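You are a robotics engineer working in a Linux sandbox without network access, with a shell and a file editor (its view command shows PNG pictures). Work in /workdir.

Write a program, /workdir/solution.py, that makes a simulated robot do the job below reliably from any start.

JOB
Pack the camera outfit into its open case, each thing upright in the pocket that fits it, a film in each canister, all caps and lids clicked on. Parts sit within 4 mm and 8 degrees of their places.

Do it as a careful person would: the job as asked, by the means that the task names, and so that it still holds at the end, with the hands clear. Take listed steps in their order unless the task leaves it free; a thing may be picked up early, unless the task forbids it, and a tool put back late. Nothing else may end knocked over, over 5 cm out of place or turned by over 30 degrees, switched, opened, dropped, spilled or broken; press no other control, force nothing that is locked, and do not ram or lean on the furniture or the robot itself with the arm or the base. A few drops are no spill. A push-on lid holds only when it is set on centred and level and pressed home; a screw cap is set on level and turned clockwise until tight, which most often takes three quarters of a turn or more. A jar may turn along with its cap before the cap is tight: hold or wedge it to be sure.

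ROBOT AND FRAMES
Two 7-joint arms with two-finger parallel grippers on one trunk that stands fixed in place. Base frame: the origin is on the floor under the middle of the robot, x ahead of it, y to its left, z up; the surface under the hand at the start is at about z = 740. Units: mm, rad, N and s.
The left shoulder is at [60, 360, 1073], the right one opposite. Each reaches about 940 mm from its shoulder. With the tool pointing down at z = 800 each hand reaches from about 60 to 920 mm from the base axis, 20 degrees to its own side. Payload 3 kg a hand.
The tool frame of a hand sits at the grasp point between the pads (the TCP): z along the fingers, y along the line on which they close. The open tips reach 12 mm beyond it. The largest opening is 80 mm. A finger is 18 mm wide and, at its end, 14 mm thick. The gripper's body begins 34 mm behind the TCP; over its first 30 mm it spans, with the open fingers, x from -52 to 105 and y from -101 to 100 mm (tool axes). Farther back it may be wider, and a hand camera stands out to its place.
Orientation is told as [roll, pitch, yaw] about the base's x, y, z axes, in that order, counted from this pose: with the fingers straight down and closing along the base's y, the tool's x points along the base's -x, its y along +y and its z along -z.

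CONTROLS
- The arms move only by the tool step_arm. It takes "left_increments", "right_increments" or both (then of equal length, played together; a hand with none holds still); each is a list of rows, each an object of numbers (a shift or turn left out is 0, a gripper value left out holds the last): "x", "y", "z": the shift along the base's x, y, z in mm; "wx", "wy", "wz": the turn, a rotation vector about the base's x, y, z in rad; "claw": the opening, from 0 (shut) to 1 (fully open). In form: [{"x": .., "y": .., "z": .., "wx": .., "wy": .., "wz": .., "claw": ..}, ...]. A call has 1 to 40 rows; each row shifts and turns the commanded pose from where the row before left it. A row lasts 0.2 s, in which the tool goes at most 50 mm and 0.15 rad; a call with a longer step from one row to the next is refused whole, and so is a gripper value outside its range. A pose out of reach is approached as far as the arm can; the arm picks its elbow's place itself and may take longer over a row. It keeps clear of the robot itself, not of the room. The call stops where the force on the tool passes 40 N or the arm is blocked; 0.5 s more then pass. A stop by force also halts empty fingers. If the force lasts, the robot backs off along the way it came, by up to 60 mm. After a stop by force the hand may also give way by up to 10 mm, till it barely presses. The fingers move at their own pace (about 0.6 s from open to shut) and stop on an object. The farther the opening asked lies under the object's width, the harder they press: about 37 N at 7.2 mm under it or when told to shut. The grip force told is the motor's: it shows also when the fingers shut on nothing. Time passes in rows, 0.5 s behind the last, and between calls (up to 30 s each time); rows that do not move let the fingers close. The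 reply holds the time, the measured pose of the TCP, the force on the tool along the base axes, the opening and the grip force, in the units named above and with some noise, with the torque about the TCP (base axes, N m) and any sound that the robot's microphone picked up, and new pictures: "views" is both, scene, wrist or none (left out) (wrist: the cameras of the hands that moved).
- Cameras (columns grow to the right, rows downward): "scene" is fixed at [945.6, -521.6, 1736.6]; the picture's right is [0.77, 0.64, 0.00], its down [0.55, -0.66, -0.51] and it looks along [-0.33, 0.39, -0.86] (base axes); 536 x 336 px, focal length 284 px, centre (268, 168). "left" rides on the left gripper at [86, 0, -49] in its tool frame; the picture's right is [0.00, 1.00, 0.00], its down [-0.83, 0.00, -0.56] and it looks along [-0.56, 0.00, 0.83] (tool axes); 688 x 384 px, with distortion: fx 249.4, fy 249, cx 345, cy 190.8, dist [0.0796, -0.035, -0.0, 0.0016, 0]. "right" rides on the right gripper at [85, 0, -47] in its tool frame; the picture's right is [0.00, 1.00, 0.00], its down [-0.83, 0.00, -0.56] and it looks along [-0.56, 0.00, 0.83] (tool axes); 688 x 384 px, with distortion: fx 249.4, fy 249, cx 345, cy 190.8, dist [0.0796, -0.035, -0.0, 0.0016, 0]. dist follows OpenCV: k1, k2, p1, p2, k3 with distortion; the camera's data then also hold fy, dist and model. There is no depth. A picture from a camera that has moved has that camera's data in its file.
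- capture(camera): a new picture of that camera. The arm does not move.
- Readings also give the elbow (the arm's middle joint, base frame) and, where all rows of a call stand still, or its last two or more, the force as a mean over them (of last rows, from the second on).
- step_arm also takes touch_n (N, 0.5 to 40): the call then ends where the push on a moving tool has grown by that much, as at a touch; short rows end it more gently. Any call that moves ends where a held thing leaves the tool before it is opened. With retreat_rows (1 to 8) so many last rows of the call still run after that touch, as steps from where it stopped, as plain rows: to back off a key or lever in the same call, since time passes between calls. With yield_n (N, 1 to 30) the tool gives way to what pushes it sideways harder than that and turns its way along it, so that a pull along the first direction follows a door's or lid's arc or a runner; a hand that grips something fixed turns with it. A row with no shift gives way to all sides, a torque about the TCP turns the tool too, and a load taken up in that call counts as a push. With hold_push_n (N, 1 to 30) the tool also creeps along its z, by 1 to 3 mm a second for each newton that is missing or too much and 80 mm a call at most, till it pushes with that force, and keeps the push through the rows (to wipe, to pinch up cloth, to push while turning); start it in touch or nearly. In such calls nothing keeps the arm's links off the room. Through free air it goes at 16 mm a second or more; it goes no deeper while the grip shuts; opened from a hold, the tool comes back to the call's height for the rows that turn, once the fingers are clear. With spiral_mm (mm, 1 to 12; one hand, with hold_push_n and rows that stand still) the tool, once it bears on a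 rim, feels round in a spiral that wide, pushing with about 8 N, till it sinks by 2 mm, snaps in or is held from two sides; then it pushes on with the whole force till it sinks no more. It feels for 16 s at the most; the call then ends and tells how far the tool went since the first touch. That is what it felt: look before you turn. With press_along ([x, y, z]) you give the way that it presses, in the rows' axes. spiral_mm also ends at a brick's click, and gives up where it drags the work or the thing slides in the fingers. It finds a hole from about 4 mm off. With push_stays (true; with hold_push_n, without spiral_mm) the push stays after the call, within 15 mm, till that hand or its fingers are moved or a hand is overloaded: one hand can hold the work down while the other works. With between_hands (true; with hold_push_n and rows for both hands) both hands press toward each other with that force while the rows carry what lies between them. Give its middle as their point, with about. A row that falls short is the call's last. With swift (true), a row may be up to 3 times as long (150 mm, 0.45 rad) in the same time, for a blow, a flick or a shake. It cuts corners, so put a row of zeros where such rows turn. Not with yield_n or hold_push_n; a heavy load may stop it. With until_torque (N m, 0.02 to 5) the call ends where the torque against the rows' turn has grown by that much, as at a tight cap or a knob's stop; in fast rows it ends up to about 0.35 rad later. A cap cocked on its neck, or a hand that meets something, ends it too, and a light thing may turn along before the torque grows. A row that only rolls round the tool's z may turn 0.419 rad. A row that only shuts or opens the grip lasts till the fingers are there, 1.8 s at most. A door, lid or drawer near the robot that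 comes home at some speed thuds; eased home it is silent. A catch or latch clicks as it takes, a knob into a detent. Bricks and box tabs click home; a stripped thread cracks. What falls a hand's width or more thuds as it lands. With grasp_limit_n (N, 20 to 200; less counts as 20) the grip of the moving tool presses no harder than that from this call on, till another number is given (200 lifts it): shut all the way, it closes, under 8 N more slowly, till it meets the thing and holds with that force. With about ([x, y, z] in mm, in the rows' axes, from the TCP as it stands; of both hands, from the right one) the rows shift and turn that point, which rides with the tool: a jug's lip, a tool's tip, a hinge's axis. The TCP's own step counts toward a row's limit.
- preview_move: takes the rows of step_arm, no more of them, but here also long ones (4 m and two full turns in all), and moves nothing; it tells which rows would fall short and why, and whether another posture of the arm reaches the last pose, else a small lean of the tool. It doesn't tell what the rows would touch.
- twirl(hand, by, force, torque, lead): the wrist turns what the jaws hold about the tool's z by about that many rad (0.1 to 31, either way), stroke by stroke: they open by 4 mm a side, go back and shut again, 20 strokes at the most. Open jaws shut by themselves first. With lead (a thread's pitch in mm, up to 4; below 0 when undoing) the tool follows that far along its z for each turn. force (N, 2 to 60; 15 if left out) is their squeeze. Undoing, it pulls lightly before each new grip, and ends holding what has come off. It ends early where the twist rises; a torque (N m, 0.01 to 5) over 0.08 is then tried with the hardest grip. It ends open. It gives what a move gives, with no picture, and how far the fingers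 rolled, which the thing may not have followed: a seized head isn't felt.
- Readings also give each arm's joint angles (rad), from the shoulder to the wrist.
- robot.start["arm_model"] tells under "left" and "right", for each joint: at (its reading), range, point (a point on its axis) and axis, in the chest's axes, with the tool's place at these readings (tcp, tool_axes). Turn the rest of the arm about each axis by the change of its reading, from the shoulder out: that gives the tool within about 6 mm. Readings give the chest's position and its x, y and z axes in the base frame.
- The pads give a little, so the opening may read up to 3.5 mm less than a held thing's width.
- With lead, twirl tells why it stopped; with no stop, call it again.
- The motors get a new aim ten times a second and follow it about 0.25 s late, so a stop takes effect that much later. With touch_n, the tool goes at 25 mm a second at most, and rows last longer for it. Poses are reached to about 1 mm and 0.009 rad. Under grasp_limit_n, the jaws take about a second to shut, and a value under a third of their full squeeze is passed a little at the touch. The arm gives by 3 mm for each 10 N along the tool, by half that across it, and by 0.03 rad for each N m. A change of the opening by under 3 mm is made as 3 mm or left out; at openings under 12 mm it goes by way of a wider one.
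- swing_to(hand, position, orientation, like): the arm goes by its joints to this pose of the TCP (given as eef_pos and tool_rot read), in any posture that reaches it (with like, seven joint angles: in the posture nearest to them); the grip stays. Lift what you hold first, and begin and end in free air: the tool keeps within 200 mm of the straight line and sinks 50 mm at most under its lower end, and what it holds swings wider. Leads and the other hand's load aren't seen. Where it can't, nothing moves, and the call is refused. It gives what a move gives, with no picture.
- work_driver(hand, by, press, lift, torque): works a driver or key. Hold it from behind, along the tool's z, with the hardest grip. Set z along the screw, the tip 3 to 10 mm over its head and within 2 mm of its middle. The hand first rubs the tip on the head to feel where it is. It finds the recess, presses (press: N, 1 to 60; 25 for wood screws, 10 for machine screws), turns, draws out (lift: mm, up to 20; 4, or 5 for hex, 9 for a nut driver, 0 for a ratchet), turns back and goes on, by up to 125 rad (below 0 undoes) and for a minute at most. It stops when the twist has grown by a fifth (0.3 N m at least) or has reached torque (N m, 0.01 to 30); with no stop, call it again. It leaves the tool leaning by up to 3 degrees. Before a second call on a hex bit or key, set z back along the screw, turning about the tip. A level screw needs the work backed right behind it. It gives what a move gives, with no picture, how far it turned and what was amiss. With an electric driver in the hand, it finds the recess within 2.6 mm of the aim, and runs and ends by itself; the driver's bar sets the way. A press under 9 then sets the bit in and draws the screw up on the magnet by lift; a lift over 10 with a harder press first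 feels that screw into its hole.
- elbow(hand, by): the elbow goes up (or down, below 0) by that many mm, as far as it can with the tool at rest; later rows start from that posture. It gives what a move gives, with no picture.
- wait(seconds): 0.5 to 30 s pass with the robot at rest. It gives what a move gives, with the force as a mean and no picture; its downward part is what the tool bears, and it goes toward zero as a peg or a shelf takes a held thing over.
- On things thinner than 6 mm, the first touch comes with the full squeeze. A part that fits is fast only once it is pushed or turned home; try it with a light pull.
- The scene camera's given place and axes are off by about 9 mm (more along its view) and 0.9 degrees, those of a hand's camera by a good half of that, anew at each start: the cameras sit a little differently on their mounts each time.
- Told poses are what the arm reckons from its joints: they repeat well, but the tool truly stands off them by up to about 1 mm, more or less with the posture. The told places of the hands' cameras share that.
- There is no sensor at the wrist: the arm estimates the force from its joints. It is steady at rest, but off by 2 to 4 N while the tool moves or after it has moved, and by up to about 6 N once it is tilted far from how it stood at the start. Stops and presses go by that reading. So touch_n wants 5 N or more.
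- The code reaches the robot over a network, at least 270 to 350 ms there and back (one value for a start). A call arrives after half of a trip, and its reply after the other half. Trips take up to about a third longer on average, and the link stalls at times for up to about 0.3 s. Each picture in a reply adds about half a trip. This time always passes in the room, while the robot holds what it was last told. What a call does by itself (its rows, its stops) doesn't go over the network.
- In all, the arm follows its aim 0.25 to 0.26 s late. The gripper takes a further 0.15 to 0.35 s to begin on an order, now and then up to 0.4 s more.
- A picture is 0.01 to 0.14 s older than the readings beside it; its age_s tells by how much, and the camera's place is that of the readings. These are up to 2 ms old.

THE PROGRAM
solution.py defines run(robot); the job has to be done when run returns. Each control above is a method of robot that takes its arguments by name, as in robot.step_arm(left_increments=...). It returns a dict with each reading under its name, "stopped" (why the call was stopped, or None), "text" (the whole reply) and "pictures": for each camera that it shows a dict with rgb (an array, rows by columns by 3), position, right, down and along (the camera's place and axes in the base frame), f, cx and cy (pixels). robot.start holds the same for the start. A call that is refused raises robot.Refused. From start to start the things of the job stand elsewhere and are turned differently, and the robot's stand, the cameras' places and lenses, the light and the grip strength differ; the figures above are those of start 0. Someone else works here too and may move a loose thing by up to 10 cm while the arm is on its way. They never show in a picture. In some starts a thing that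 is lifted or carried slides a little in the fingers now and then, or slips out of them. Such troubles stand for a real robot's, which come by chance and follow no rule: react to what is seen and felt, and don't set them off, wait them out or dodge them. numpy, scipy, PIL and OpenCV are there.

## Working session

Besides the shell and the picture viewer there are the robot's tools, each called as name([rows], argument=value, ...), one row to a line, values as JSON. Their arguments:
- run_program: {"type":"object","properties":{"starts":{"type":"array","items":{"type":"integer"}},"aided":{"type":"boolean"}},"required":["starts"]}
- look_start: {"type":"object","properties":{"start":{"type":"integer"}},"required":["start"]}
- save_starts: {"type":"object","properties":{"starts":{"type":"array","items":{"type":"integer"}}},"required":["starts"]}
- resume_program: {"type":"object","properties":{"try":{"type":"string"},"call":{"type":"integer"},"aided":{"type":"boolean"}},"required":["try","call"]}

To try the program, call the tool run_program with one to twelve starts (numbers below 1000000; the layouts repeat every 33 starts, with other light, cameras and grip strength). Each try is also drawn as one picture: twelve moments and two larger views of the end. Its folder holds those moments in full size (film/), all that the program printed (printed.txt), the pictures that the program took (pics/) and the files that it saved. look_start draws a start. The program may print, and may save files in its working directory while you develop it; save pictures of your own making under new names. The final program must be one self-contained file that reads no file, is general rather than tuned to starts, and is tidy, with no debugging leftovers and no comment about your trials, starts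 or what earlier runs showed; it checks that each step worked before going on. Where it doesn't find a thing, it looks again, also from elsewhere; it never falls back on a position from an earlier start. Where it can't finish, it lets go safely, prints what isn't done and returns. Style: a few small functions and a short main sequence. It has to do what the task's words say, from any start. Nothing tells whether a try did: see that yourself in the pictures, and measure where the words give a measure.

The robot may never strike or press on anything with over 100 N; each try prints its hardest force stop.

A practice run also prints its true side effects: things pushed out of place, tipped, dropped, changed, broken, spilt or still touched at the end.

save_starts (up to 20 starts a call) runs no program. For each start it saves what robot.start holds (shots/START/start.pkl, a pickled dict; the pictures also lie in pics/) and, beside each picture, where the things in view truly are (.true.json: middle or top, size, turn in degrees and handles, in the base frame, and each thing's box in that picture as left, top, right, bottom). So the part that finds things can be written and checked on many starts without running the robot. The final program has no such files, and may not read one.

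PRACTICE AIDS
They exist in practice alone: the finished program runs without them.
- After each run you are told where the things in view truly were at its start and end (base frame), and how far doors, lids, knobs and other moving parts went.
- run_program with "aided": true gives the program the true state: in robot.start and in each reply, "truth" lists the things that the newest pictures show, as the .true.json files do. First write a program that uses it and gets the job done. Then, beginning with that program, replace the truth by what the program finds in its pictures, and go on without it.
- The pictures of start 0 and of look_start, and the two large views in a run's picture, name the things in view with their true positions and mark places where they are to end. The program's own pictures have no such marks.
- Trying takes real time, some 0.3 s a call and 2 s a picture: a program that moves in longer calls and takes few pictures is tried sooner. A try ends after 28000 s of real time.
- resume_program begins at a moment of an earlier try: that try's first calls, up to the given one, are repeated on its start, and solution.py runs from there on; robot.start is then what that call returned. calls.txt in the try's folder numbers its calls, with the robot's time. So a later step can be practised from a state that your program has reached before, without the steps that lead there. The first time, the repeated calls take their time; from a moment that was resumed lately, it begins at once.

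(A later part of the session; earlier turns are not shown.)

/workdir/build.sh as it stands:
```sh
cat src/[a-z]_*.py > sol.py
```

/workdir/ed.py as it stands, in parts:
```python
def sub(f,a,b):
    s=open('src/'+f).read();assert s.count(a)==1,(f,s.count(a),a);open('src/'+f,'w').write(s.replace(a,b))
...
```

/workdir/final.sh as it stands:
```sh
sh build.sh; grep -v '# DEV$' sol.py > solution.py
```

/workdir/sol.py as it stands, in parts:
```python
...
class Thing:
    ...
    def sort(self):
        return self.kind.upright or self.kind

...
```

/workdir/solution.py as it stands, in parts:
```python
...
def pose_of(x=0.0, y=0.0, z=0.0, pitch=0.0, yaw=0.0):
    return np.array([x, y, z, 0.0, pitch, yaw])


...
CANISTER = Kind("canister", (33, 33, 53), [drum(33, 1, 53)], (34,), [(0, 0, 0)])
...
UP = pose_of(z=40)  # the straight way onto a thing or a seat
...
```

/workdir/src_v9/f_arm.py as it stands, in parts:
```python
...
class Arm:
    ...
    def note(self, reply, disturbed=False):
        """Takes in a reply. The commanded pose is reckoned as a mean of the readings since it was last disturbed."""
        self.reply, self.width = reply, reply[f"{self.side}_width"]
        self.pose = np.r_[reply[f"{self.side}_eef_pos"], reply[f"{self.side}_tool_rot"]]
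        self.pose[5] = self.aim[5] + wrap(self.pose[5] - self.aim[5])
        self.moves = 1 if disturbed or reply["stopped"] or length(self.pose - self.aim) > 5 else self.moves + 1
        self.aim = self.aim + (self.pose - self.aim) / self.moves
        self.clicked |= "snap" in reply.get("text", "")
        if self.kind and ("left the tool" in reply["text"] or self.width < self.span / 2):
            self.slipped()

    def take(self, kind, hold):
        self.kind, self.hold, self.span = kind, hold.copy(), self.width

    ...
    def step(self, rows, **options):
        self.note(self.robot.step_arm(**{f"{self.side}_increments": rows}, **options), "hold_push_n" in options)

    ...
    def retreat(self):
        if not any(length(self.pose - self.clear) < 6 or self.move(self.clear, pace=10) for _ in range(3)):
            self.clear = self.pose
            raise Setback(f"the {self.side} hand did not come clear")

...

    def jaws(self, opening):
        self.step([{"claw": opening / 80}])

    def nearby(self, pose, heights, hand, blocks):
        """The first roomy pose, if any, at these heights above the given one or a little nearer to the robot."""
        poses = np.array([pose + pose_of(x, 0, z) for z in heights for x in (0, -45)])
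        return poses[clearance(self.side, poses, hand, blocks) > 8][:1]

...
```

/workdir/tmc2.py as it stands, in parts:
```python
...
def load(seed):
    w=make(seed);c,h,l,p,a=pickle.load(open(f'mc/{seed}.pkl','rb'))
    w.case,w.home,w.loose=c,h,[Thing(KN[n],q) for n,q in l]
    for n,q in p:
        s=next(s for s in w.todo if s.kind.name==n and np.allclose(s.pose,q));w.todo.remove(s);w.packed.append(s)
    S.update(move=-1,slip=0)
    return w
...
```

```bash
cd /workdir && ls runs | tr '\n' ' '; echo; ls *.py | tr '\n' ' '; echo; cat dev_*log*.py 2>/dev/null | head -60; grep -h "held" runs/03[0-4]*/trace.txt 2>/dev/null | wc -l
```

```text
002_start1 004_start0 005_start0 006_start0 007_start0 008_start0 009_start0 010_start1 010_start15 010_start20 010_start7 011_start32 011_start33 012_start21 013_start8 014_start0 014_start12 014_start18 014_start19 014_start23 014_start4 015_start23 016_start35 016_start36 016_start38 016_start39 016_start42 016_start43 016_start44 016_start46 016_start47 016_start49 016_start50 016_start55 017_start0 017_start19 017_start4 017_start7 018_start0 018_start19 018_start4 018_start7 019_start0 019_start19 019_start7 020_start0 020_start19 020_start7 021_start24 021_start25 021_start26 021_start27 021_start28 021_start29 021_start30 021_start31 021_start71 021_start80 022_start100 022_start101 022_start103 022_start106 022_start107 022_start108 022_start114 022_start115 022_start131 022_start30 023_start106 023_start108 023_start135 023_start138 023_start142 023_start143 023_start144 023_start145 023_start149 023_start150 024_start108 024_start115 024_start135 024_start138 024_start144 024_start150 024_start151 024_start152 024_start154 024_start155 025_start152 025_start156 025_start157 025_start158 025_start159 025_start160 025_start161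 025_start162 025_start163 025_start164 026_start158 026_start164 026_start165 026_start166 026_start167 026_start168 026_start170 026_start172 026_start174 026_start176 027_start177 027_start178 027_start179 027_start180 027_start181 027_start182 027_start183 027_start184 027_start185 027_start186 028_start180 028_start187 028_start188 028_start189 028_start190 028_start191 028_start192 028_start193 028_start194 028_start195 029_start196 029_start197 029_start198 029_start199 029_start200 029_start201 029_start202 029_start203 029_start204 029_start205 030_start206 030_start207 030_start208 030_start209 030_start210 030_start211 030_start212 030_start213 030_start214 030_start230 031_start206 032_start206 033_start206 034_start215 034_start216 034_start217 034_start218 034_start219 034_start220 034_start221 034_start222 034_start223 034_start224 035_start223 036_start206 037_start225 037_start226 037_start227 037_start228 037_start229 037_start231 037_start232 037_start233 037_start234 037_start235 
ba.py cases.py collect.py dev_collect.py dev_head.py dev_run.py dev_x.py dev_y.py dev_z.py ed.py exlib.py exp1.py geo.py good_v8.py good_v9.py hs.py kin.py mont.py mv.py ov.py pv.py reach.py rect.py sheet.py sol.py solution.py survey.py t1.py t2.py tb.py tbase.py tc.py tc2.py tc3.py tc4.py tc5.py tc6.py tc7.py tcam.py td.py tf.py tg.py th.py thold.py tj.py tj2.py tj3.py tk.py tl.py tlid.py tm.py tmat.py tmc.py tmc2.py tn.py to.py tp.py tq.py tq1.py tr.py treach.py treg.py treg2.py treg3.py treg4.py ts.py tslip.py tt.py ttrack.py ttrack2.py tv.py tw.py 
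0
```

```bash
cd /workdir && cat > dev_w.py <<'EOF'


def run(robot):
    def show(tag, r):
        print(tag, r["time_s"], r["right_eef_pos"], r["right_width"], r["right_finger_force"], r["right_wrist_force"], r["stopped"], repr(r["text"][:200]))
    show("start", robot.start)
    show("jaws", robot.step_arm(right_increments=[{"claw": 0}]))
    show("up", robot.step_arm(right_increments=[{"z": UP[2] / 6}] * 6))
    show("wait", robot.wait(seconds=1))
    show("cap", robot.capture(camera="right"))
    show("jaws", robot.step_arm(right_increments=[{"claw": 0}]))
EOF
cat good_v9.py dev_w.py > solution.py; grep -n "^UP" src/*.py; cat dev_head.py | head -50; cat tr.py
```

```text
src/e_grips.py:5:UPRIGHT, SLANTING = (0, 0.15, -0.15, 0.3, -0.3), (0.45, 0.6, 0.7, 0.8)
src/e_grips.py:6:UP = pose_of(z=40)  # the straight way onto a thing or a seat


# ================================================================ practice wrapper
import pickle, time, traceback, resource
LOG = []
_out = open("trace.txt", "w")
_log = open("log.pkl", "wb")


def say(*a):
    print(*a, file=_out, flush=True)


def keep(d):
    d = dict(d, pictures={k: dict(p, rgb=cv2.imencode(".jpg", p["rgb"], [cv2.IMWRITE_JPEG_QUALITY, 96, cv2.IMWRITE_JPEG_SAMPLING_FACTOR, cv2.IMWRITE_JPEG_SAMPLING_FACTOR_444])[1]) for k, p in d["pictures"].items()})
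    pickle.dump(d, _log); _log.flush(); LOG.append(0)


class Spy:
    def __init__(self, robot):
        self.r, self.start, self.Refused, self.last, self.n = robot, robot.start, robot.Refused, robot.start, 0
        keep(dict(robot.start, tag="start", hand="left"))
        self.tag, self.extra = "", {}

    def __getattr__(self, name):
        def call(**k):
            if self.n > 2200: raise SystemError('too many calls')
            d = getattr(self.r, name)(**k); self.n += 1
            if name == "capture":
                if WORLD and WORLD[0].case is not None and not self.tag: mark("look", None)
                keep({**self.last, **d, "tag": self.tag, "hand": k["camera"], "n": self.n, "extra": self.extra}); say(self.n, "capture", k["camera"], "log", len(LOG) - 1, self.tag)
                if not self.tag.startswith(("seat", "slide")): self.tag = ""
            elif "time_s" in d:
                self.last = d
                for h in ("left", "right"):
                    if h + "_increments" in k or k.get("hand") == h:
                        rows = k.get(h + "_increments", [{}]); opt = {a: b for a, b in k.items() if "incre" not in a}
                        if name == "swing_to": opt = "SWING"
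                        extra = [l for l in d["text"].split("\n") if not l.startswith(("time_s", "left", "right", "chest", "stopped", "stops so far"))]
                        say(self.n, d["time_s"], h[0], len(rows), opt or "", "claw" if "claw" in rows[0] else "", d[h + "_eef_pos"], d[h + "_tool_rot"], "F", d[h + "_wrist_force"], "w", d[h + "_width"], "q", np.round(d[h + "_joint angles"], 2).tolist(), "elb", np.round(d[h + "_elbow"]).tolist(), (d["stopped"] or "")[:110], extra or "")
            return d
        return call


import re,sys
f=sys.argv[1];L=open('runs/%s/trace.txt'%f).read().split('\n')
def show(l,n=210):
    l=re.sub(r' elb \[[^\]]*\]','',l)
    if 'q' not in sys.argv: l=re.sub(r' q \[[^\]]*\]','',l)
    l=l.replace("{'touch_n': 7}",'T').replace(", 'press_along': [0, 0, -1]",'').replace('the force on the tool changed by as much as was asked','touch').replace('; the commanded pose','')
    print(l[:n+(200 if 'spiral' in l else 0)])
mode=sys.argv[2]
if mode=='s':   # lines before setbacks
    k=int(sys.argv[3]);m=int(sys.argv[4]) if len(sys.argv)>4 and sys.argv[4].isdigit() else 3
    for i in [i for i,l in enumerate(L) if l.startswith('SETBACK')][:m]:
        for l in L[max(i-k,0):i+1]: show(l)
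        print()
elif mode=='g':
    for l in L:
        if re.search(sys.argv[3],l): show(l)
else:
    a,b=int(sys.argv[2]),int(sys.argv[3]);on=False
    for l in L:
        m=re.match(r'(\d+) ',l)
        if m: on=a<=int(m[1])<=b
        if on: show(l)
```

resume_program(try="037_start234", call=278)

```text
start 234: the program crashed; ended at 600 s after 4 calls; force stops 1, the hardest at 40 N; side effects: outfit film is still touched; picture: runs/038_start234/film.png
truly, at the start (base frame, mm): film camera middle [731.0, 349.0, 783.0], turned 50.0 degrees; light meter middle [857.0, 97.0, 776.0], turned 120.0 degrees; flash unit middle [862.0, 356.0, 781.0], turned 103.0 degrees; short lens middle [436.0, -100.0, 762.0], turned -134.0 degrees; medium lens middle [617.0, 238.0, 770.0], turned -70.0 degrees; long lens middle [871.0, 215.0, 784.0], turned -119.0 degrees; film canister middle [460.0, -226.0, 766.0], turned 83.0 degrees; film roll middle [670.0, -370.0, 763.0], turned -11.0 degrees; film canister middle [829.0, -226.0, 766.0], turned -106.0 degrees; film roll middle [534.0, -273.0, 763.0], turned -150.0 degrees; film canister middle [855.0, -284.0, 766.0], turned 110.0 degrees; film roll middle [789.0, -417.0, 763.0], turned -130.0 degrees; small lens cap middle [720.0, -432.0, 746.0], turned 154.0 degrees; medium lens cap middle [711.0, -284.0, 746.0], turned -136.0 degrees; large lens cap middle [386.0, -276.0, 746.0], turned -170.0 degrees; canister lid middle [535.0, -351.0, 745.0], turned -45.0 degrees
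truly, at the end (base frame, mm): film camera middle [731.0, 349.0, 783.0], turned 50.0 degrees; flash unit middle [862.0, 356.0, 781.0], turned 103.0 degrees; short lens middle [445.0, 228.0, 762.0], turned -123.0 degrees; medium lens middle [617.0, 238.0, 770.0], turned -70.0 degrees; long lens middle [782.0, 491.0, 784.0], turned 7.0 degrees; film canister middle [540.0, -492.0, 767.0], turned 49.0 degrees; film roll middle [670.0, -370.0, 763.0], turned -11.0 degrees; film canister middle [779.0, -493.0, 767.0], turned 140.0 degrees; film canister middle [855.0, -284.0, 766.0], turned 110.0 degrees; film roll middle [789.0, -416.0, 803.0], turned -130.0 degrees; small lens cap middle [720.0, -432.0, 746.0], turned 154.0 degrees; medium lens cap middle [711.0, -284.0, 746.0], turned -136.0 degrees; large lens cap middle [396.0, -540.0, 746.0], turned 144.0 degrees; canister lid middle [539.0, -396.0, 745.0], turned -57.0 degrees; canister lid middle [627.0, -258.0, 745.0], turned 25.0 degrees; canister lid middle [454.0, -460.0, 745.0], turned -85.0 degrees
start 593.1 [788.0, -416.3, 785.4] 39.1 0.0 [1.5, -1.0, 0.5] None 'time_s: 593.1\nleft_eef_pos: [488.8, 590.4, 1030.7]\nleft_tool_rot: [0.002, -0.002, -0.002]\nleft_wrist_force: [3.1, 2.1, -1.3]\nleft_moment: [-0.17, 0.26, -0.08]\nleft_width: 19.9\nleft_finger_force: 0.1\nl'
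jaws 594.6 [788.0, -416.4, 785.6] 23.1 31.9 [1.6, -0.9, 0.4] None 'time_s: 594.6\nleft_eef_pos: [488.9, 590.4, 1030.7]\nleft_tool_rot: [0.002, -0.002, -0.002]\nleft_wrist_force: [3.1, 2.1, -1.3]\nleft_mean force: [3.1, 2.03, -1.35]\nleft_moment: [-0.15, 0.25, -0.07]\nleft_'
up 596.7 [788.9, -416.4, 824.9] 23.1 32.0 [1.2, -0.6, -3.8] None 'time_s: 596.7\nleft_eef_pos: [488.8, 590.3, 1030.8]\nleft_tool_rot: [0.002, -0.002, -0.002]\nleft_wrist_force: [3.3, 1.8, -1.4]\nleft_moment: [-0.12, 0.35, -0.07]\nleft_width: 19.9\nleft_finger_force: 0.2\nl'
wait 598.6 [788.9, -416.3, 824.7] 23.1 32.4 [1.3, -0.5, -3.9] None 'time_s: 598.6\nleft_eef_pos: [488.9, 590.4, 1030.7]\nleft_tool_rot: [0.002, -0.002, -0.002]\nleft_wrist_force: [3.4, 1.8, -1.5]\nleft_mean force: [3.36, 1.78, -1.47]\nleft_moment: [-0.11, 0.35, -0.07]\nleft'
Traceback (most recent call last):
  File "solution.py", line 1436, in run
    show("cap", robot.capture(camera="right"))
    ~~~~^^^^^^^^^^^^^^^^^^^^^^^^^^^^^^^^^^^^^^
  File "solution.py", line 1431, in show
    print(tag, r["time_s"], r["right_eef_pos"], r["right_width"], r["right_finger_force"], r["right_wrist_force"], r["stopped"], repr(r["text"][:200]))
               ~^^^^^^^^^^
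KeyError: 'time_s'
```

```bash
cd /workdir && cat > pc.py <<'EOF'
import sys,os,re
d='runs/'+sys.argv[1]
pics=sorted({int(f.split('_')[0]) for f in os.listdir(d+'/pics')})[1:]
calls=[l.split() for l in open(d+'/calls.txt') if 'capture' in l]
for p,c in zip(pics,calls):
    if int(sys.argv[2])<=p<=int(sys.argv[3]): print(p,'->',c[0],c[1])
EOF
python3 pc.py 037_start234 270 320; sed -i 's/    show("cap", robot.capture(camera="right"))/    robot.capture(camera="right")/' dev_w.py; cat good_v9.py dev_w.py > solution.py;  sed -n 238,262p runs/037_start234/calls.txt | tr '\n' ';'
```

```text
273 -> 233 512.4
274 -> 234 513.0
278 -> 238 522.6
284 -> 243 530.7
286 -> 245 537.0
288 -> 247 539.1
299 -> 258 556.6
305 -> 263 565.0
307 -> 265 570.1
309 -> 267 572.2
315 -> 273 583.1
318 -> 276 588.8
238 522.6 s capture;239 524.1 s step_arm;240 527.1 s step_arm;241 528.6 s step_arm;242 530.3 s step_arm;243 530.7 s capture;244 536.4 s step_arm;245 537.0 s capture;246 538.7 s step_arm;247 539.1 s capture;248 540.6 s step_arm;249 541.7 s step_arm;250 542.8 s step_arm;251 544.0 s step_arm;252 545.1 s step_arm;253 548.0 s step_arm;254 549.4 s step_arm;255 551.4 s step_arm;256 553.6 s step_arm;257 556.2 s step_arm;258 556.6 s capture;259 558.0 s step_arm;260 561.1 s step_arm;261 562.7 s step_arm;262 564.5 s step_arm;
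```

resume_program(try="037_start234", call=240)

```text
start 234: the program ran to its end; ended at 535 s after 5 calls; force stops 1, the hardest at 40 N; side effects: none; picture: runs/039_start234/film.png
truly, at the start (base frame, mm): film camera middle [731.0, 349.0, 783.0], turned 50.0 degrees; light meter middle [857.0, 97.0, 776.0], turned 120.0 degrees; flash unit middle [862.0, 356.0, 781.0], turned 103.0 degrees; short lens middle [436.0, -100.0, 762.0], turned -134.0 degrees; medium lens middle [617.0, 238.0, 770.0], turned -70.0 degrees; long lens middle [871.0, 215.0, 784.0], turned -119.0 degrees; film canister middle [460.0, -226.0, 766.0], turned 83.0 degrees; film roll middle [670.0, -370.0, 763.0], turned -11.0 degrees; film canister middle [829.0, -226.0, 766.0], turned -106.0 degrees; film roll middle [534.0, -273.0, 763.0], turned -150.0 degrees; film canister middle [855.0, -284.0, 766.0], turned 110.0 degrees; film roll middle [789.0, -417.0, 763.0], turned -130.0 degrees; small lens cap middle [720.0, -432.0, 746.0], turned 154.0 degrees; medium lens cap middle [711.0, -284.0, 746.0], turned -136.0 degrees; large lens cap middle [386.0, -276.0, 746.0], turned -170.0 degrees; canister lid middle [535.0, -351.0, 745.0], turned -45.0 degrees
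truly, at the end (base frame, mm): film camera middle [731.0, 349.0, 783.0], turned 50.0 degrees; flash unit middle [862.0, 356.0, 781.0], turned 103.0 degrees; short lens middle [445.0, 228.0, 762.0], turned -123.0 degrees; medium lens middle [617.0, 238.0, 770.0], turned -70.0 degrees; long lens middle [782.0, 491.0, 784.0], turned 7.0 degrees; film canister middle [540.0, -492.0, 767.0], turned 49.0 degrees; film roll middle [670.0, -370.0, 763.0], turned -11.0 degrees; film canister middle [779.0, -493.0, 767.0], turned 140.0 degrees; film roll middle [612.0, -420.0, 763.0], turned -162.0 degrees; film canister middle [855.0, -284.0, 766.0], turned 110.0 degrees; film roll middle [789.0, -417.0, 763.0], turned -130.0 degrees; small lens cap middle [720.0, -432.0, 746.0], turned 154.0 degrees; medium lens cap middle [711.0, -284.0, 746.0], turned -136.0 degrees; large lens cap middle [396.0, -540.0, 746.0], turned 144.0 degrees; canister lid middle [539.0, -396.0, 745.0], turned -57.0 degrees; canister lid middle [627.0, -258.0, 745.0], turned 25.0 degrees
start 527.1 [538.8, -492.5, 787.6] 48.9 0.0 [-0.7, 1.1, -1.4] None 'time_s: 527.1\nleft_eef_pos: [488.8, 590.3, 1030.7]\nleft_tool_rot: [0.002, -0.002, -0.002]\nleft_wrist_force: [1.8, 1.7, -1.7]\nleft_moment: [-0.23, 0.12, -0.17]\nleft_width: 19.9\nleft_finger_force: 0.1\nl'
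jaws 528.6 [538.7, -492.5, 787.7] 32.3 31.9 [-1.0, 1.8, -1.9] stopped in row 1 (right hand): the force on the tool passed its limit at 40 N (the readings are from after the stop); the commanded pose is now the measured one 'time_s: 528.6\nleft_eef_pos: [488.9, 590.3, 1030.7]\nleft_tool_rot: [0.002, -0.002, -0.002]\nleft_wrist_force: [2.0, 1.5, -1.8]\nleft_mean force: [1.83, 1.72, -1.74]\nleft_moment: [-0.19, 0.11, -0.12]\nleft'
up 530.7 [538.3, -492.3, 827.5] 32.8 0.1 [0.7, 0.2, -1.6] None 'time_s: 530.7\nleft_eef_pos: [489.0, 590.2, 1030.7]\nleft_tool_rot: [0.002, -0.002, -0.002]\nleft_wrist_force: [2.1, 1.4, -1.8]\nleft_moment: [-0.11, 0.12, -0.1]\nleft_width: 19.9\nleft_finger_force: 0.2\nle'
wait 532.6 [538.8, -493.3, 827.7] 32.8 0.1 [0.5, 0.3, -1.0] None 'time_s: 532.6\nleft_eef_pos: [488.9, 590.3, 1030.7]\nleft_tool_rot: [0.002, -0.002, -0.002]\nleft_wrist_force: [2.0, 1.6, -1.8]\nleft_mean force: [2.01, 1.56, -1.8]\nleft_moment: [-0.14, 0.11, -0.1]\nleft_w'
jaws 534.8 [538.8, -493.3, 827.7] 0.0 24.7 [0.6, 0.3, -1.0] None 'time_s: 534.8\nleft_eef_pos: [488.9, 590.3, 1030.7]\nleft_tool_rot: [0.002, -0.002, -0.002]\nleft_wrist_force: [2.0, 1.6, -1.9]\nleft_mean force: [1.96, 1.57, -1.81]\nleft_moment: [-0.14, 0.14, -0.09]\nleft'
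```

```bash
cd /workdir && sh final.sh && ls runs/*/log.pkl | wc -l && cat > tff.py <<'EOF'
import pickle,glob,numpy as np,collections
res=collections.defaultdict(list)
for f in sorted(glob.glob('runs/02[4-9]*/log.pkl')):
    with open(f,'rb') as h:
        while True:
            try: d=pickle.load(h)
            except Exception: break
            t=d.get('tag','')
            if t.startswith(('lifted','seat')):
                s=d['hand']; res[t.split()[0]].append((d[s+'_finger_force'],d[s+'_width'],f,d.get('n'),t))
for t,v in res.items():
    v.sort(); print(t,len(v),np.percentile([x[0] for x in v],[0,1,50,100])); print(*v[:4],sep='\n')
EOF
timeout 550 python3 tff.py; grep -h "claw" runs/02*/trace.txt | grep -c . ; grep "claw" runs/02*/trace.txt | grep "stopped in" | sed 's/ q \[.*elb \[[^]]*\]//' | cut -c1-220 | head -20
```

```text
123
lifted:canister 379 [ 0.9   22.878 32.6   44.5  ]
(0.9, 32.8, 'runs/025_start164/log.pkl', 185, 'lifted:canister')
(22.3, 38.1, 'runs/025_start157/log.pkl', 676, 'lifted:canister lid')
(22.6, 31.9, 'runs/025_start157/log.pkl', 700, 'lifted:canister')
(22.8, 32.6, 'runs/025_start157/log.pkl', 574, 'lifted:canister')
lifted:film 189 [22.5   22.988 32.4   44.2  ]
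(22.5, 23.4, 'runs/026_start166/log.pkl', 93, 'lifted:film')
(22.9, 23.3, 'runs/025_start157/log.pkl', 169, 'lifted:film')
(23.0, 23.3, 'runs/025_start157/log.pkl', 206, 'lifted:film')
(23.0, 23.3, 'runs/025_start157/log.pkl', 595, 'lifted:film')
lifted:short 69 [22.7 22.7 32.2 44.4]
(22.7, 43.9, 'runs/025_start157/log.pkl', 131, 'lifted:short lens')
(22.7, 44.2, 'runs/026_start166/log.pkl', 283, 'lifted:short lens')
(23.1, 44.2, 'runs/025_start157/log.pkl', 792, 'lifted:short lens')
(24.3, 44.0, 'runs/026_start168/log.pkl', 193, 'lifted:short lens')
lifted:fallen 20 [22.2   22.238 26.65  36.8  ]
(22.2, 23.1, 'runs/025_start157/log.pkl', 347, 'lifted:fallen film')
(22.4, 23.1, 'runs/025_start157/log.pkl', 429, 'lifted:fallen film')
(22.7, 56.2, 'runs/025_start157/log.pkl', 476, 'lifted:fallen light meter')
(22.8, 52.0, 'runs/025_start157/log.pkl', 491, 'lifted:fallen light meter')
seat:canister 791 [ 0.   0.  31.1 44.6]
(0.0, 19.9, 'runs/024_start152/log.pkl', 418, 'seat:canister lid')
(0.0, 19.9, 'runs/024_start152/log.pkl', 424, 'seat:canister lid')
(0.0, 19.9, 'runs/024_start152/log.pkl', 426, 'seat:canister lid')
(0.0, 19.9, 'runs/024_start152/log.pkl', 433, 'seat:canister lid')
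seat:film 288 [22.7   22.887 32.7   44.5  ]
(22.7, 23.1, 'runs/026_start166/log.pkl', 158, 'seat:film')
(22.7, 23.3, 'runs/025_start157/log.pkl', 599, 'seat:film')
(22.8, 23.3, 'runs/025_start157/log.pkl', 728, 'seat:film')
(22.9, 23.1, 'runs/026_start166/log.pkl', 160, 'seat:film')
seat:short 94 [22.8   23.172 32.6   44.2  ]
(22.8, 44.2, 'runs/025_start157/log.pkl', 794, 'seat:short lens')
(23.2, 44.2, 'runs/026_start166/log.pkl', 287, 'seat:short lens')
(23.2, 44.2, 'runs/026_start166/log.pkl', 289, 'seat:short lens')
(23.4, 44.2, 'runs/025_start157/log.pkl', 796, 'seat:short lens')
lifted:small 61 [22.6 22.6 31.5 43.9]
(22.6, 44.1, 'runs/025_start157/log.pkl', 833, 'lifted:small lens cap')
(22.6, 44.1, 'runs/025_start157/log.pkl', 857, 'lifted:small lens cap')
(22.8, 43.8, 'runs/025_start157/log.pkl', 815, 'lifted:small lens cap')
(22.9, 44.1, 'runs/025_start157/log.pkl', 884, 'lifted:small lens cap')
seat:small 124 [20.2  20.2  31.15 43.9 ]
(20.2, 0.0, 'runs/027_start180/log.pkl', 661, 'seat:small lens cap')
(20.2, 0.0, 'runs/027_start180/log.pkl', 663, 'seat:small lens cap')
(20.2, 0.0, 'runs/027_start180/log.pkl', 675, 'seat:small lens cap')
(20.3, 0.0, 'runs/027_start180/log.pkl', 671, 'seat:small lens cap')
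lifted:medium 123 [22.5   22.866 32.3   44.   ]
(22.5, 50.4, 'runs/025_start157/log.pkl', 937, 'lifted:medium lens cap')
(22.8, 51.6, 'runs/025_start157/log.pkl', 913, 'lifted:medium lens')
(23.1, 51.8, 'runs/026_start166/log.pkl', 328, 'lifted:medium lens')
(23.5, 50.8, 'runs/026_start166/log.pkl', 349, 'lifted:medium lens cap')
seat:medium 203 [22.3   22.502 32.    44.1  ]
(22.3, 50.4, 'runs/025_start157/log.pkl', 941, 'seat:medium lens cap')
(22.5, 51.4, 'runs/025_start157/log.pkl', 916, 'seat:medium lens')
(22.5, 51.4, 'runs/025_start157/log.pkl', 918, 'seat:medium lens')
(22.6, 50.4, 'runs/025_start157/log.pkl', 939, 'seat:medium lens cap')
lifted:long 78 [22.8   22.877 33.3   44.2  ]
(22.8, 57.9, 'runs/025_start157/log.pkl', 460, 'lifted:long lens')
(22.9, 57.9, 'runs/025_start157/log.pkl', 969, 'lifted:long lens')
(22.9, 58.1, 'runs/026_start166/log.pkl', 391, 'lifted:long lens')
(23.0, 57.4, 'runs/026_start166/log.pkl', 372, 'lifted:long lens')
seat:long 101 [22.8 22.9 31.8 44. ]
(22.8, 58.1, 'runs/026_start166/log.pkl', 394, 'seat:long lens')
(22.9, 58.1, 'runs/026_start166/log.pkl', 396, 'seat:long lens')
(23.0, 57.9, 'runs/025_start157/log.pkl', 971, 'seat:long lens')
(23.2, 57.9, 'runs/025_start157/log.pkl', 973, 'seat:long lens')
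lifted:large 70 [22.9   23.107 31.8   44.2  ]
(22.9, 57.3, 'runs/025_start157/log.pkl', 991, 'lifted:large lens cap')
(23.2, 56.6, 'runs/025_start157/log.pkl', 1015, 'lifted:large lens cap')
(23.2, 57.1, 'runs/026_start166/log.pkl', 415, 'lifted:large lens cap')
(24.8, 56.8, 'runs/026_start168/log.pkl', 661, 'lifted:large lens cap')
seat:large 123 [21.    21.388 33.1   44.2  ]
(21.0, 56.7, 'runs/025_start157/log.pkl', 993, 'seat:large lens cap')
(21.3, 56.7, 'runs/025_start157/log.pkl', 1000, 'seat:large lens cap')
(21.7, 56.7, 'runs/025_start157/log.pkl', 995, 'seat:large lens cap')
(22.4, 57.1, 'runs/026_start166/log.pkl', 417, 'seat:large lens cap')
lifted:camera 84 [ 0.    18.924 32.5   44.2  ]
(0.0, 38.6, 'runs/026_start174/log.pkl', 599, 'lifted:camera')
(22.8, 46.0, 'runs/025_start157/log.pkl', 1061, 'lifted:camera')
(23.1, 45.9, 'runs/026_start166/log.pkl', 437, 'lifted:camera')
(23.2, 46.0, 'runs/025_start157/log.pkl', 1042, 'lifted:camera')
seat:camera 115 [22.3   23.142 32.2   44.3  ]
(22.3, 45.9, 'runs/025_start157/log.pkl', 1064, 'seat:camera')
(23.1, 45.9, 'runs/026_start166/log.pkl', 441, 'seat:camera')
(23.4, 45.9, 'runs/025_start157/log.pkl', 1066, 'seat:camera')
(23.5, 45.9, 'runs/026_start166/log.pkl', 439, 'seat:camera')
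lifted:flash 69 [22.7   22.768 31.9   44.3  ]
(22.7, 32.0, 'runs/025_start157/log.pkl', 1087, 'lifted:flash unit')
(22.8, 32.0, 'runs/025_start157/log.pkl', 286, 'lifted:flash unit')
(23.7, 32.0, 'runs/026_start166/log.pkl', 460, 'lifted:flash unit')
(24.7, 31.9, 'runs/025_start152/log.pkl', 77, 'lifted:flash unit')
seat:flash 108 [18.2 18.7 32.2 44. ]
(18.2, 0.0, 'runs/024_start150/log.pkl', 525, 'seat:flash unit')
(18.7, 0.0, 'runs/024_start150/log.pkl', 527, 'seat:flash unit')
(18.7, 0.0, 'runs/024_start150/log.pkl', 529, 'seat:flash unit')
(18.8, 0.0, 'runs/024_start150/log.pkl', 517, 'seat:flash unit')
lifted:light 64 [ 0.2   14.627 32.45  44.5  ]
(0.2, 52.1, 'runs/025_start157/log.pkl', 101, 'lifted:light meter')
(23.1, 52.0, 'runs/025_start157/log.pkl', 1109, 'lifted:light meter')
(23.4, 52.1, 'runs/026_start166/log.pkl', 483, 'lifted:light meter')
(25.2, 52.0, 'runs/026_start168/log.pkl', 767, 'lifted:light meter')
seat:light 90 [22.5   22.678 32.35  44.5  ]
(22.5, 52.1, 'runs/026_start166/log.pkl', 487, 'seat:light meter')
(22.7, 52.0, 'runs/025_start157/log.pkl', 1114, 'seat:light meter')
(22.8, 52.1, 'runs/026_start166/log.pkl', 485, 'seat:light meter')
(23.5, 52.0, 'runs/025_start157/log.pkl', 1112, 'seat:light meter')
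lifted:upturned 11 [39.4  39.43 40.3  42.5 ]
(39.4, 37.7, 'runs/027_start178/log.pkl', 353, 'lifted:upturned canister lid')
(39.7, 37.4, 'runs/025_start164/log.pkl', 371, 'lifted:upturned canister lid')
(39.7, 37.6, 'runs/025_start164/log.pkl', 252, 'lifted:upturned canister lid')
(40.0, 37.4, 'runs/025_start164/log.pkl', 311, 'lifted:upturned canister lid')
7154
runs/025_start157/trace.txt:103 217.9 l 1  claw [746.5, 216.1, 843.0] [-0.002, 0.002, -1.009] F [-0.8, 0.4, 2.0] w 0.0 stopped in row 1 (left hand): the held thing left the tool; the commanded pose is now the measured on
runs/025_start159/trace.txt:223 464.1 r 1  claw [605.1, -196.5, 817.7] [-0.002, -0.003, 0.811] F [1.5, -0.6, 0.2] w 33.0 stopped in row 1 (right hand): the force on the tool passed its limit at 40 N (the readings are fro
runs/025_start164/trace.txt:183 389.4 r 1  claw [468.3, -312.6, 787.8] [0.001, -0.002, 0.597] F [1.7, -0.8, 1.7] w 32.5 stopped in row 1 (right hand): the force on the tool passed its limit at 66 N (the readings are from
runs/026_start165/trace.txt:145 292.0 l 1  claw [515.5, 159.0, 796.2] [-0.004, 0.004, 0.005] F [-3.4, 0.0, 1.2] w 4.0 stopped in row 1 (left hand): the force on the tool passed its limit at 40 N (the readings are from af
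runs/027_start179/trace.txt:212 472.0 l 1  claw [780.7, 274.1, 853.5] [0.0, 0.148, -0.601] F [-0.7, -0.3, -0.4] w 0.0 stopped in row 1 (left hand): the held thing left the tool; the commanded pose is now the measured one
runs/028_start191/trace.txt:465 916.1 l 1  claw [525.5, 323.4, 786.4] [0.002, -0.004, -0.6] F [-1.3, -1.1, -0.3] w 51.5 stopped in row 1 (left hand): the force on the tool passed its limit at 40 N (the readings are from 
```

```bash
cd /workdir && python3 - <<'EOF'
from ed import *
sub('f_arm.py','''    def jaws(self, opening):
        self.step([{"claw": opening / 80}])
''','''    def jaws(self, opening):
        """A stop by force halts the fingers as well, so the order is then given again."""
        for _ in range(3):
            self.step([{"claw": opening / 80}])
            if not self.reply["stopped"]:
                return
''')
sub('f_arm.py','''or self.width < self.span / 2):''','''or self.width < self.span / 2 or reply[f"{self.side}_finger_force"] < 5):''')
EOF
sh final.sh; diff good_v9.py solution.py; cp solution.py cand.py
cat > dev_w.py <<'EOF'


def run(robot):
    arm = Arm(robot, "right")
    def show(tag):
        r = arm.reply
        print(tag, r["time_s"], r["right_eef_pos"], r["right_width"], r["right_finger_force"], r["stopped"])
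    arm.jaws(0); show("jaws")
    arm.take(CANISTER, pose_of(z=47)); arm.clear = arm.pose + UP
    arm.retreat(); show("up")
EOF
cat cand.py dev_w.py > solution.py
```

```text
751c751
<         if self.kind and ("left the tool" in reply["text"] or self.width < self.span / 2):
---
>         if self.kind and ("left the tool" in reply["text"] or self.width < self.span / 2 or reply[f"{self.side}_finger_force"] < 5):
836c836,840
<         self.step([{"claw": opening / 80}])
---
>         """A stop by force halts the fingers as well, so the order is then given again."""
>         for _ in range(3):
>             self.step([{"claw": opening / 80}])
>             if not self.reply["stopped"]:
>                 return
```

resume_program(try="037_start234", call=240)

```text
start 234: the program ran to its end; ended at 532 s after 3 calls; force stops 1, the hardest at 40 N; side effects: outfit can is still touched; picture: runs/040_start234/film.png
truly, at the start (base frame, mm): film camera middle [731.0, 349.0, 783.0], turned 50.0 degrees; light meter middle [857.0, 97.0, 776.0], turned 120.0 degrees; flash unit middle [862.0, 356.0, 781.0], turned 103.0 degrees; short lens middle [436.0, -100.0, 762.0], turned -134.0 degrees; medium lens middle [617.0, 238.0, 770.0], turned -70.0 degrees; long lens middle [871.0, 215.0, 784.0], turned -119.0 degrees; film canister middle [460.0, -226.0, 766.0], turned 83.0 degrees; film roll middle [670.0, -370.0, 763.0], turned -11.0 degrees; film canister middle [829.0, -226.0, 766.0], turned -106.0 degrees; film roll middle [534.0, -273.0, 763.0], turned -150.0 degrees; film canister middle [855.0, -284.0, 766.0], turned 110.0 degrees; film roll middle [789.0, -417.0, 763.0], turned -130.0 degrees; small lens cap middle [720.0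, -432.0, 746.0], turned 154.0 degrees; medium lens cap middle [711.0, -284.0, 746.0], turned -136.0 degrees; large lens cap middle [386.0, -276.0, 746.0], turned -170.0 degrees; canister lid middle [535.0, -351.0, 745.0], turned -45.0 degrees
truly, at the end (base frame, mm): film camera middle [731.0, 349.0, 783.0], turned 50.0 degrees; light meter middle [781.0, 252.0, 776.0], turned 85.0 degrees; flash unit middle [862.0, 356.0, 781.0], turned 103.0 degrees; short lens middle [445.0, 228.0, 762.0], turned -123.0 degrees; medium lens middle [617.0, 238.0, 770.0], turned -70.0 degrees; long lens middle [782.0, 491.0, 784.0], turned 7.0 degrees; film canister middle [539.0, -492.0, 807.0], turned 49.0 degrees; film roll middle [670.0, -370.0, 763.0], turned -11.0 degrees; film canister middle [779.0, -493.0, 767.0], turned 140.0 degrees; film roll middle [612.0, -420.0, 763.0], turned -162.0 degrees; film canister middle [855.0, -284.0, 766.0], turned 110.0 degrees; film roll middle [789.0, -417.0, 763.0], turned -130.0 degrees; small lens cap middle [720.0, -432.0, 746.0], turned 154.0 degrees; medium lens cap middle [711.0, -284.0, 746.0], turned -136.0 degrees; large lens cap middle [396.0, -540.0, 746.0], turned 144.0 degrees; canister lid middle [539.0, -396.0, 745.0], turned -57.0 degrees
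jaws 529.7 [538.6, -492.5, 787.7] 32.4 32.1 None
up 531.7 [538.4, -492.5, 828.2] 32.3 32.4 None
```

```bash
cd /workdir && sh final.sh && cp solution.py good_v10.py && cp -r src src_v10 && python3 -m pyflakes solution.py 2>/dev/null; wc -l solution.py; grep -n "DEV\|say(\|mark(" solution.py
```

```text
1430 solution.py
```

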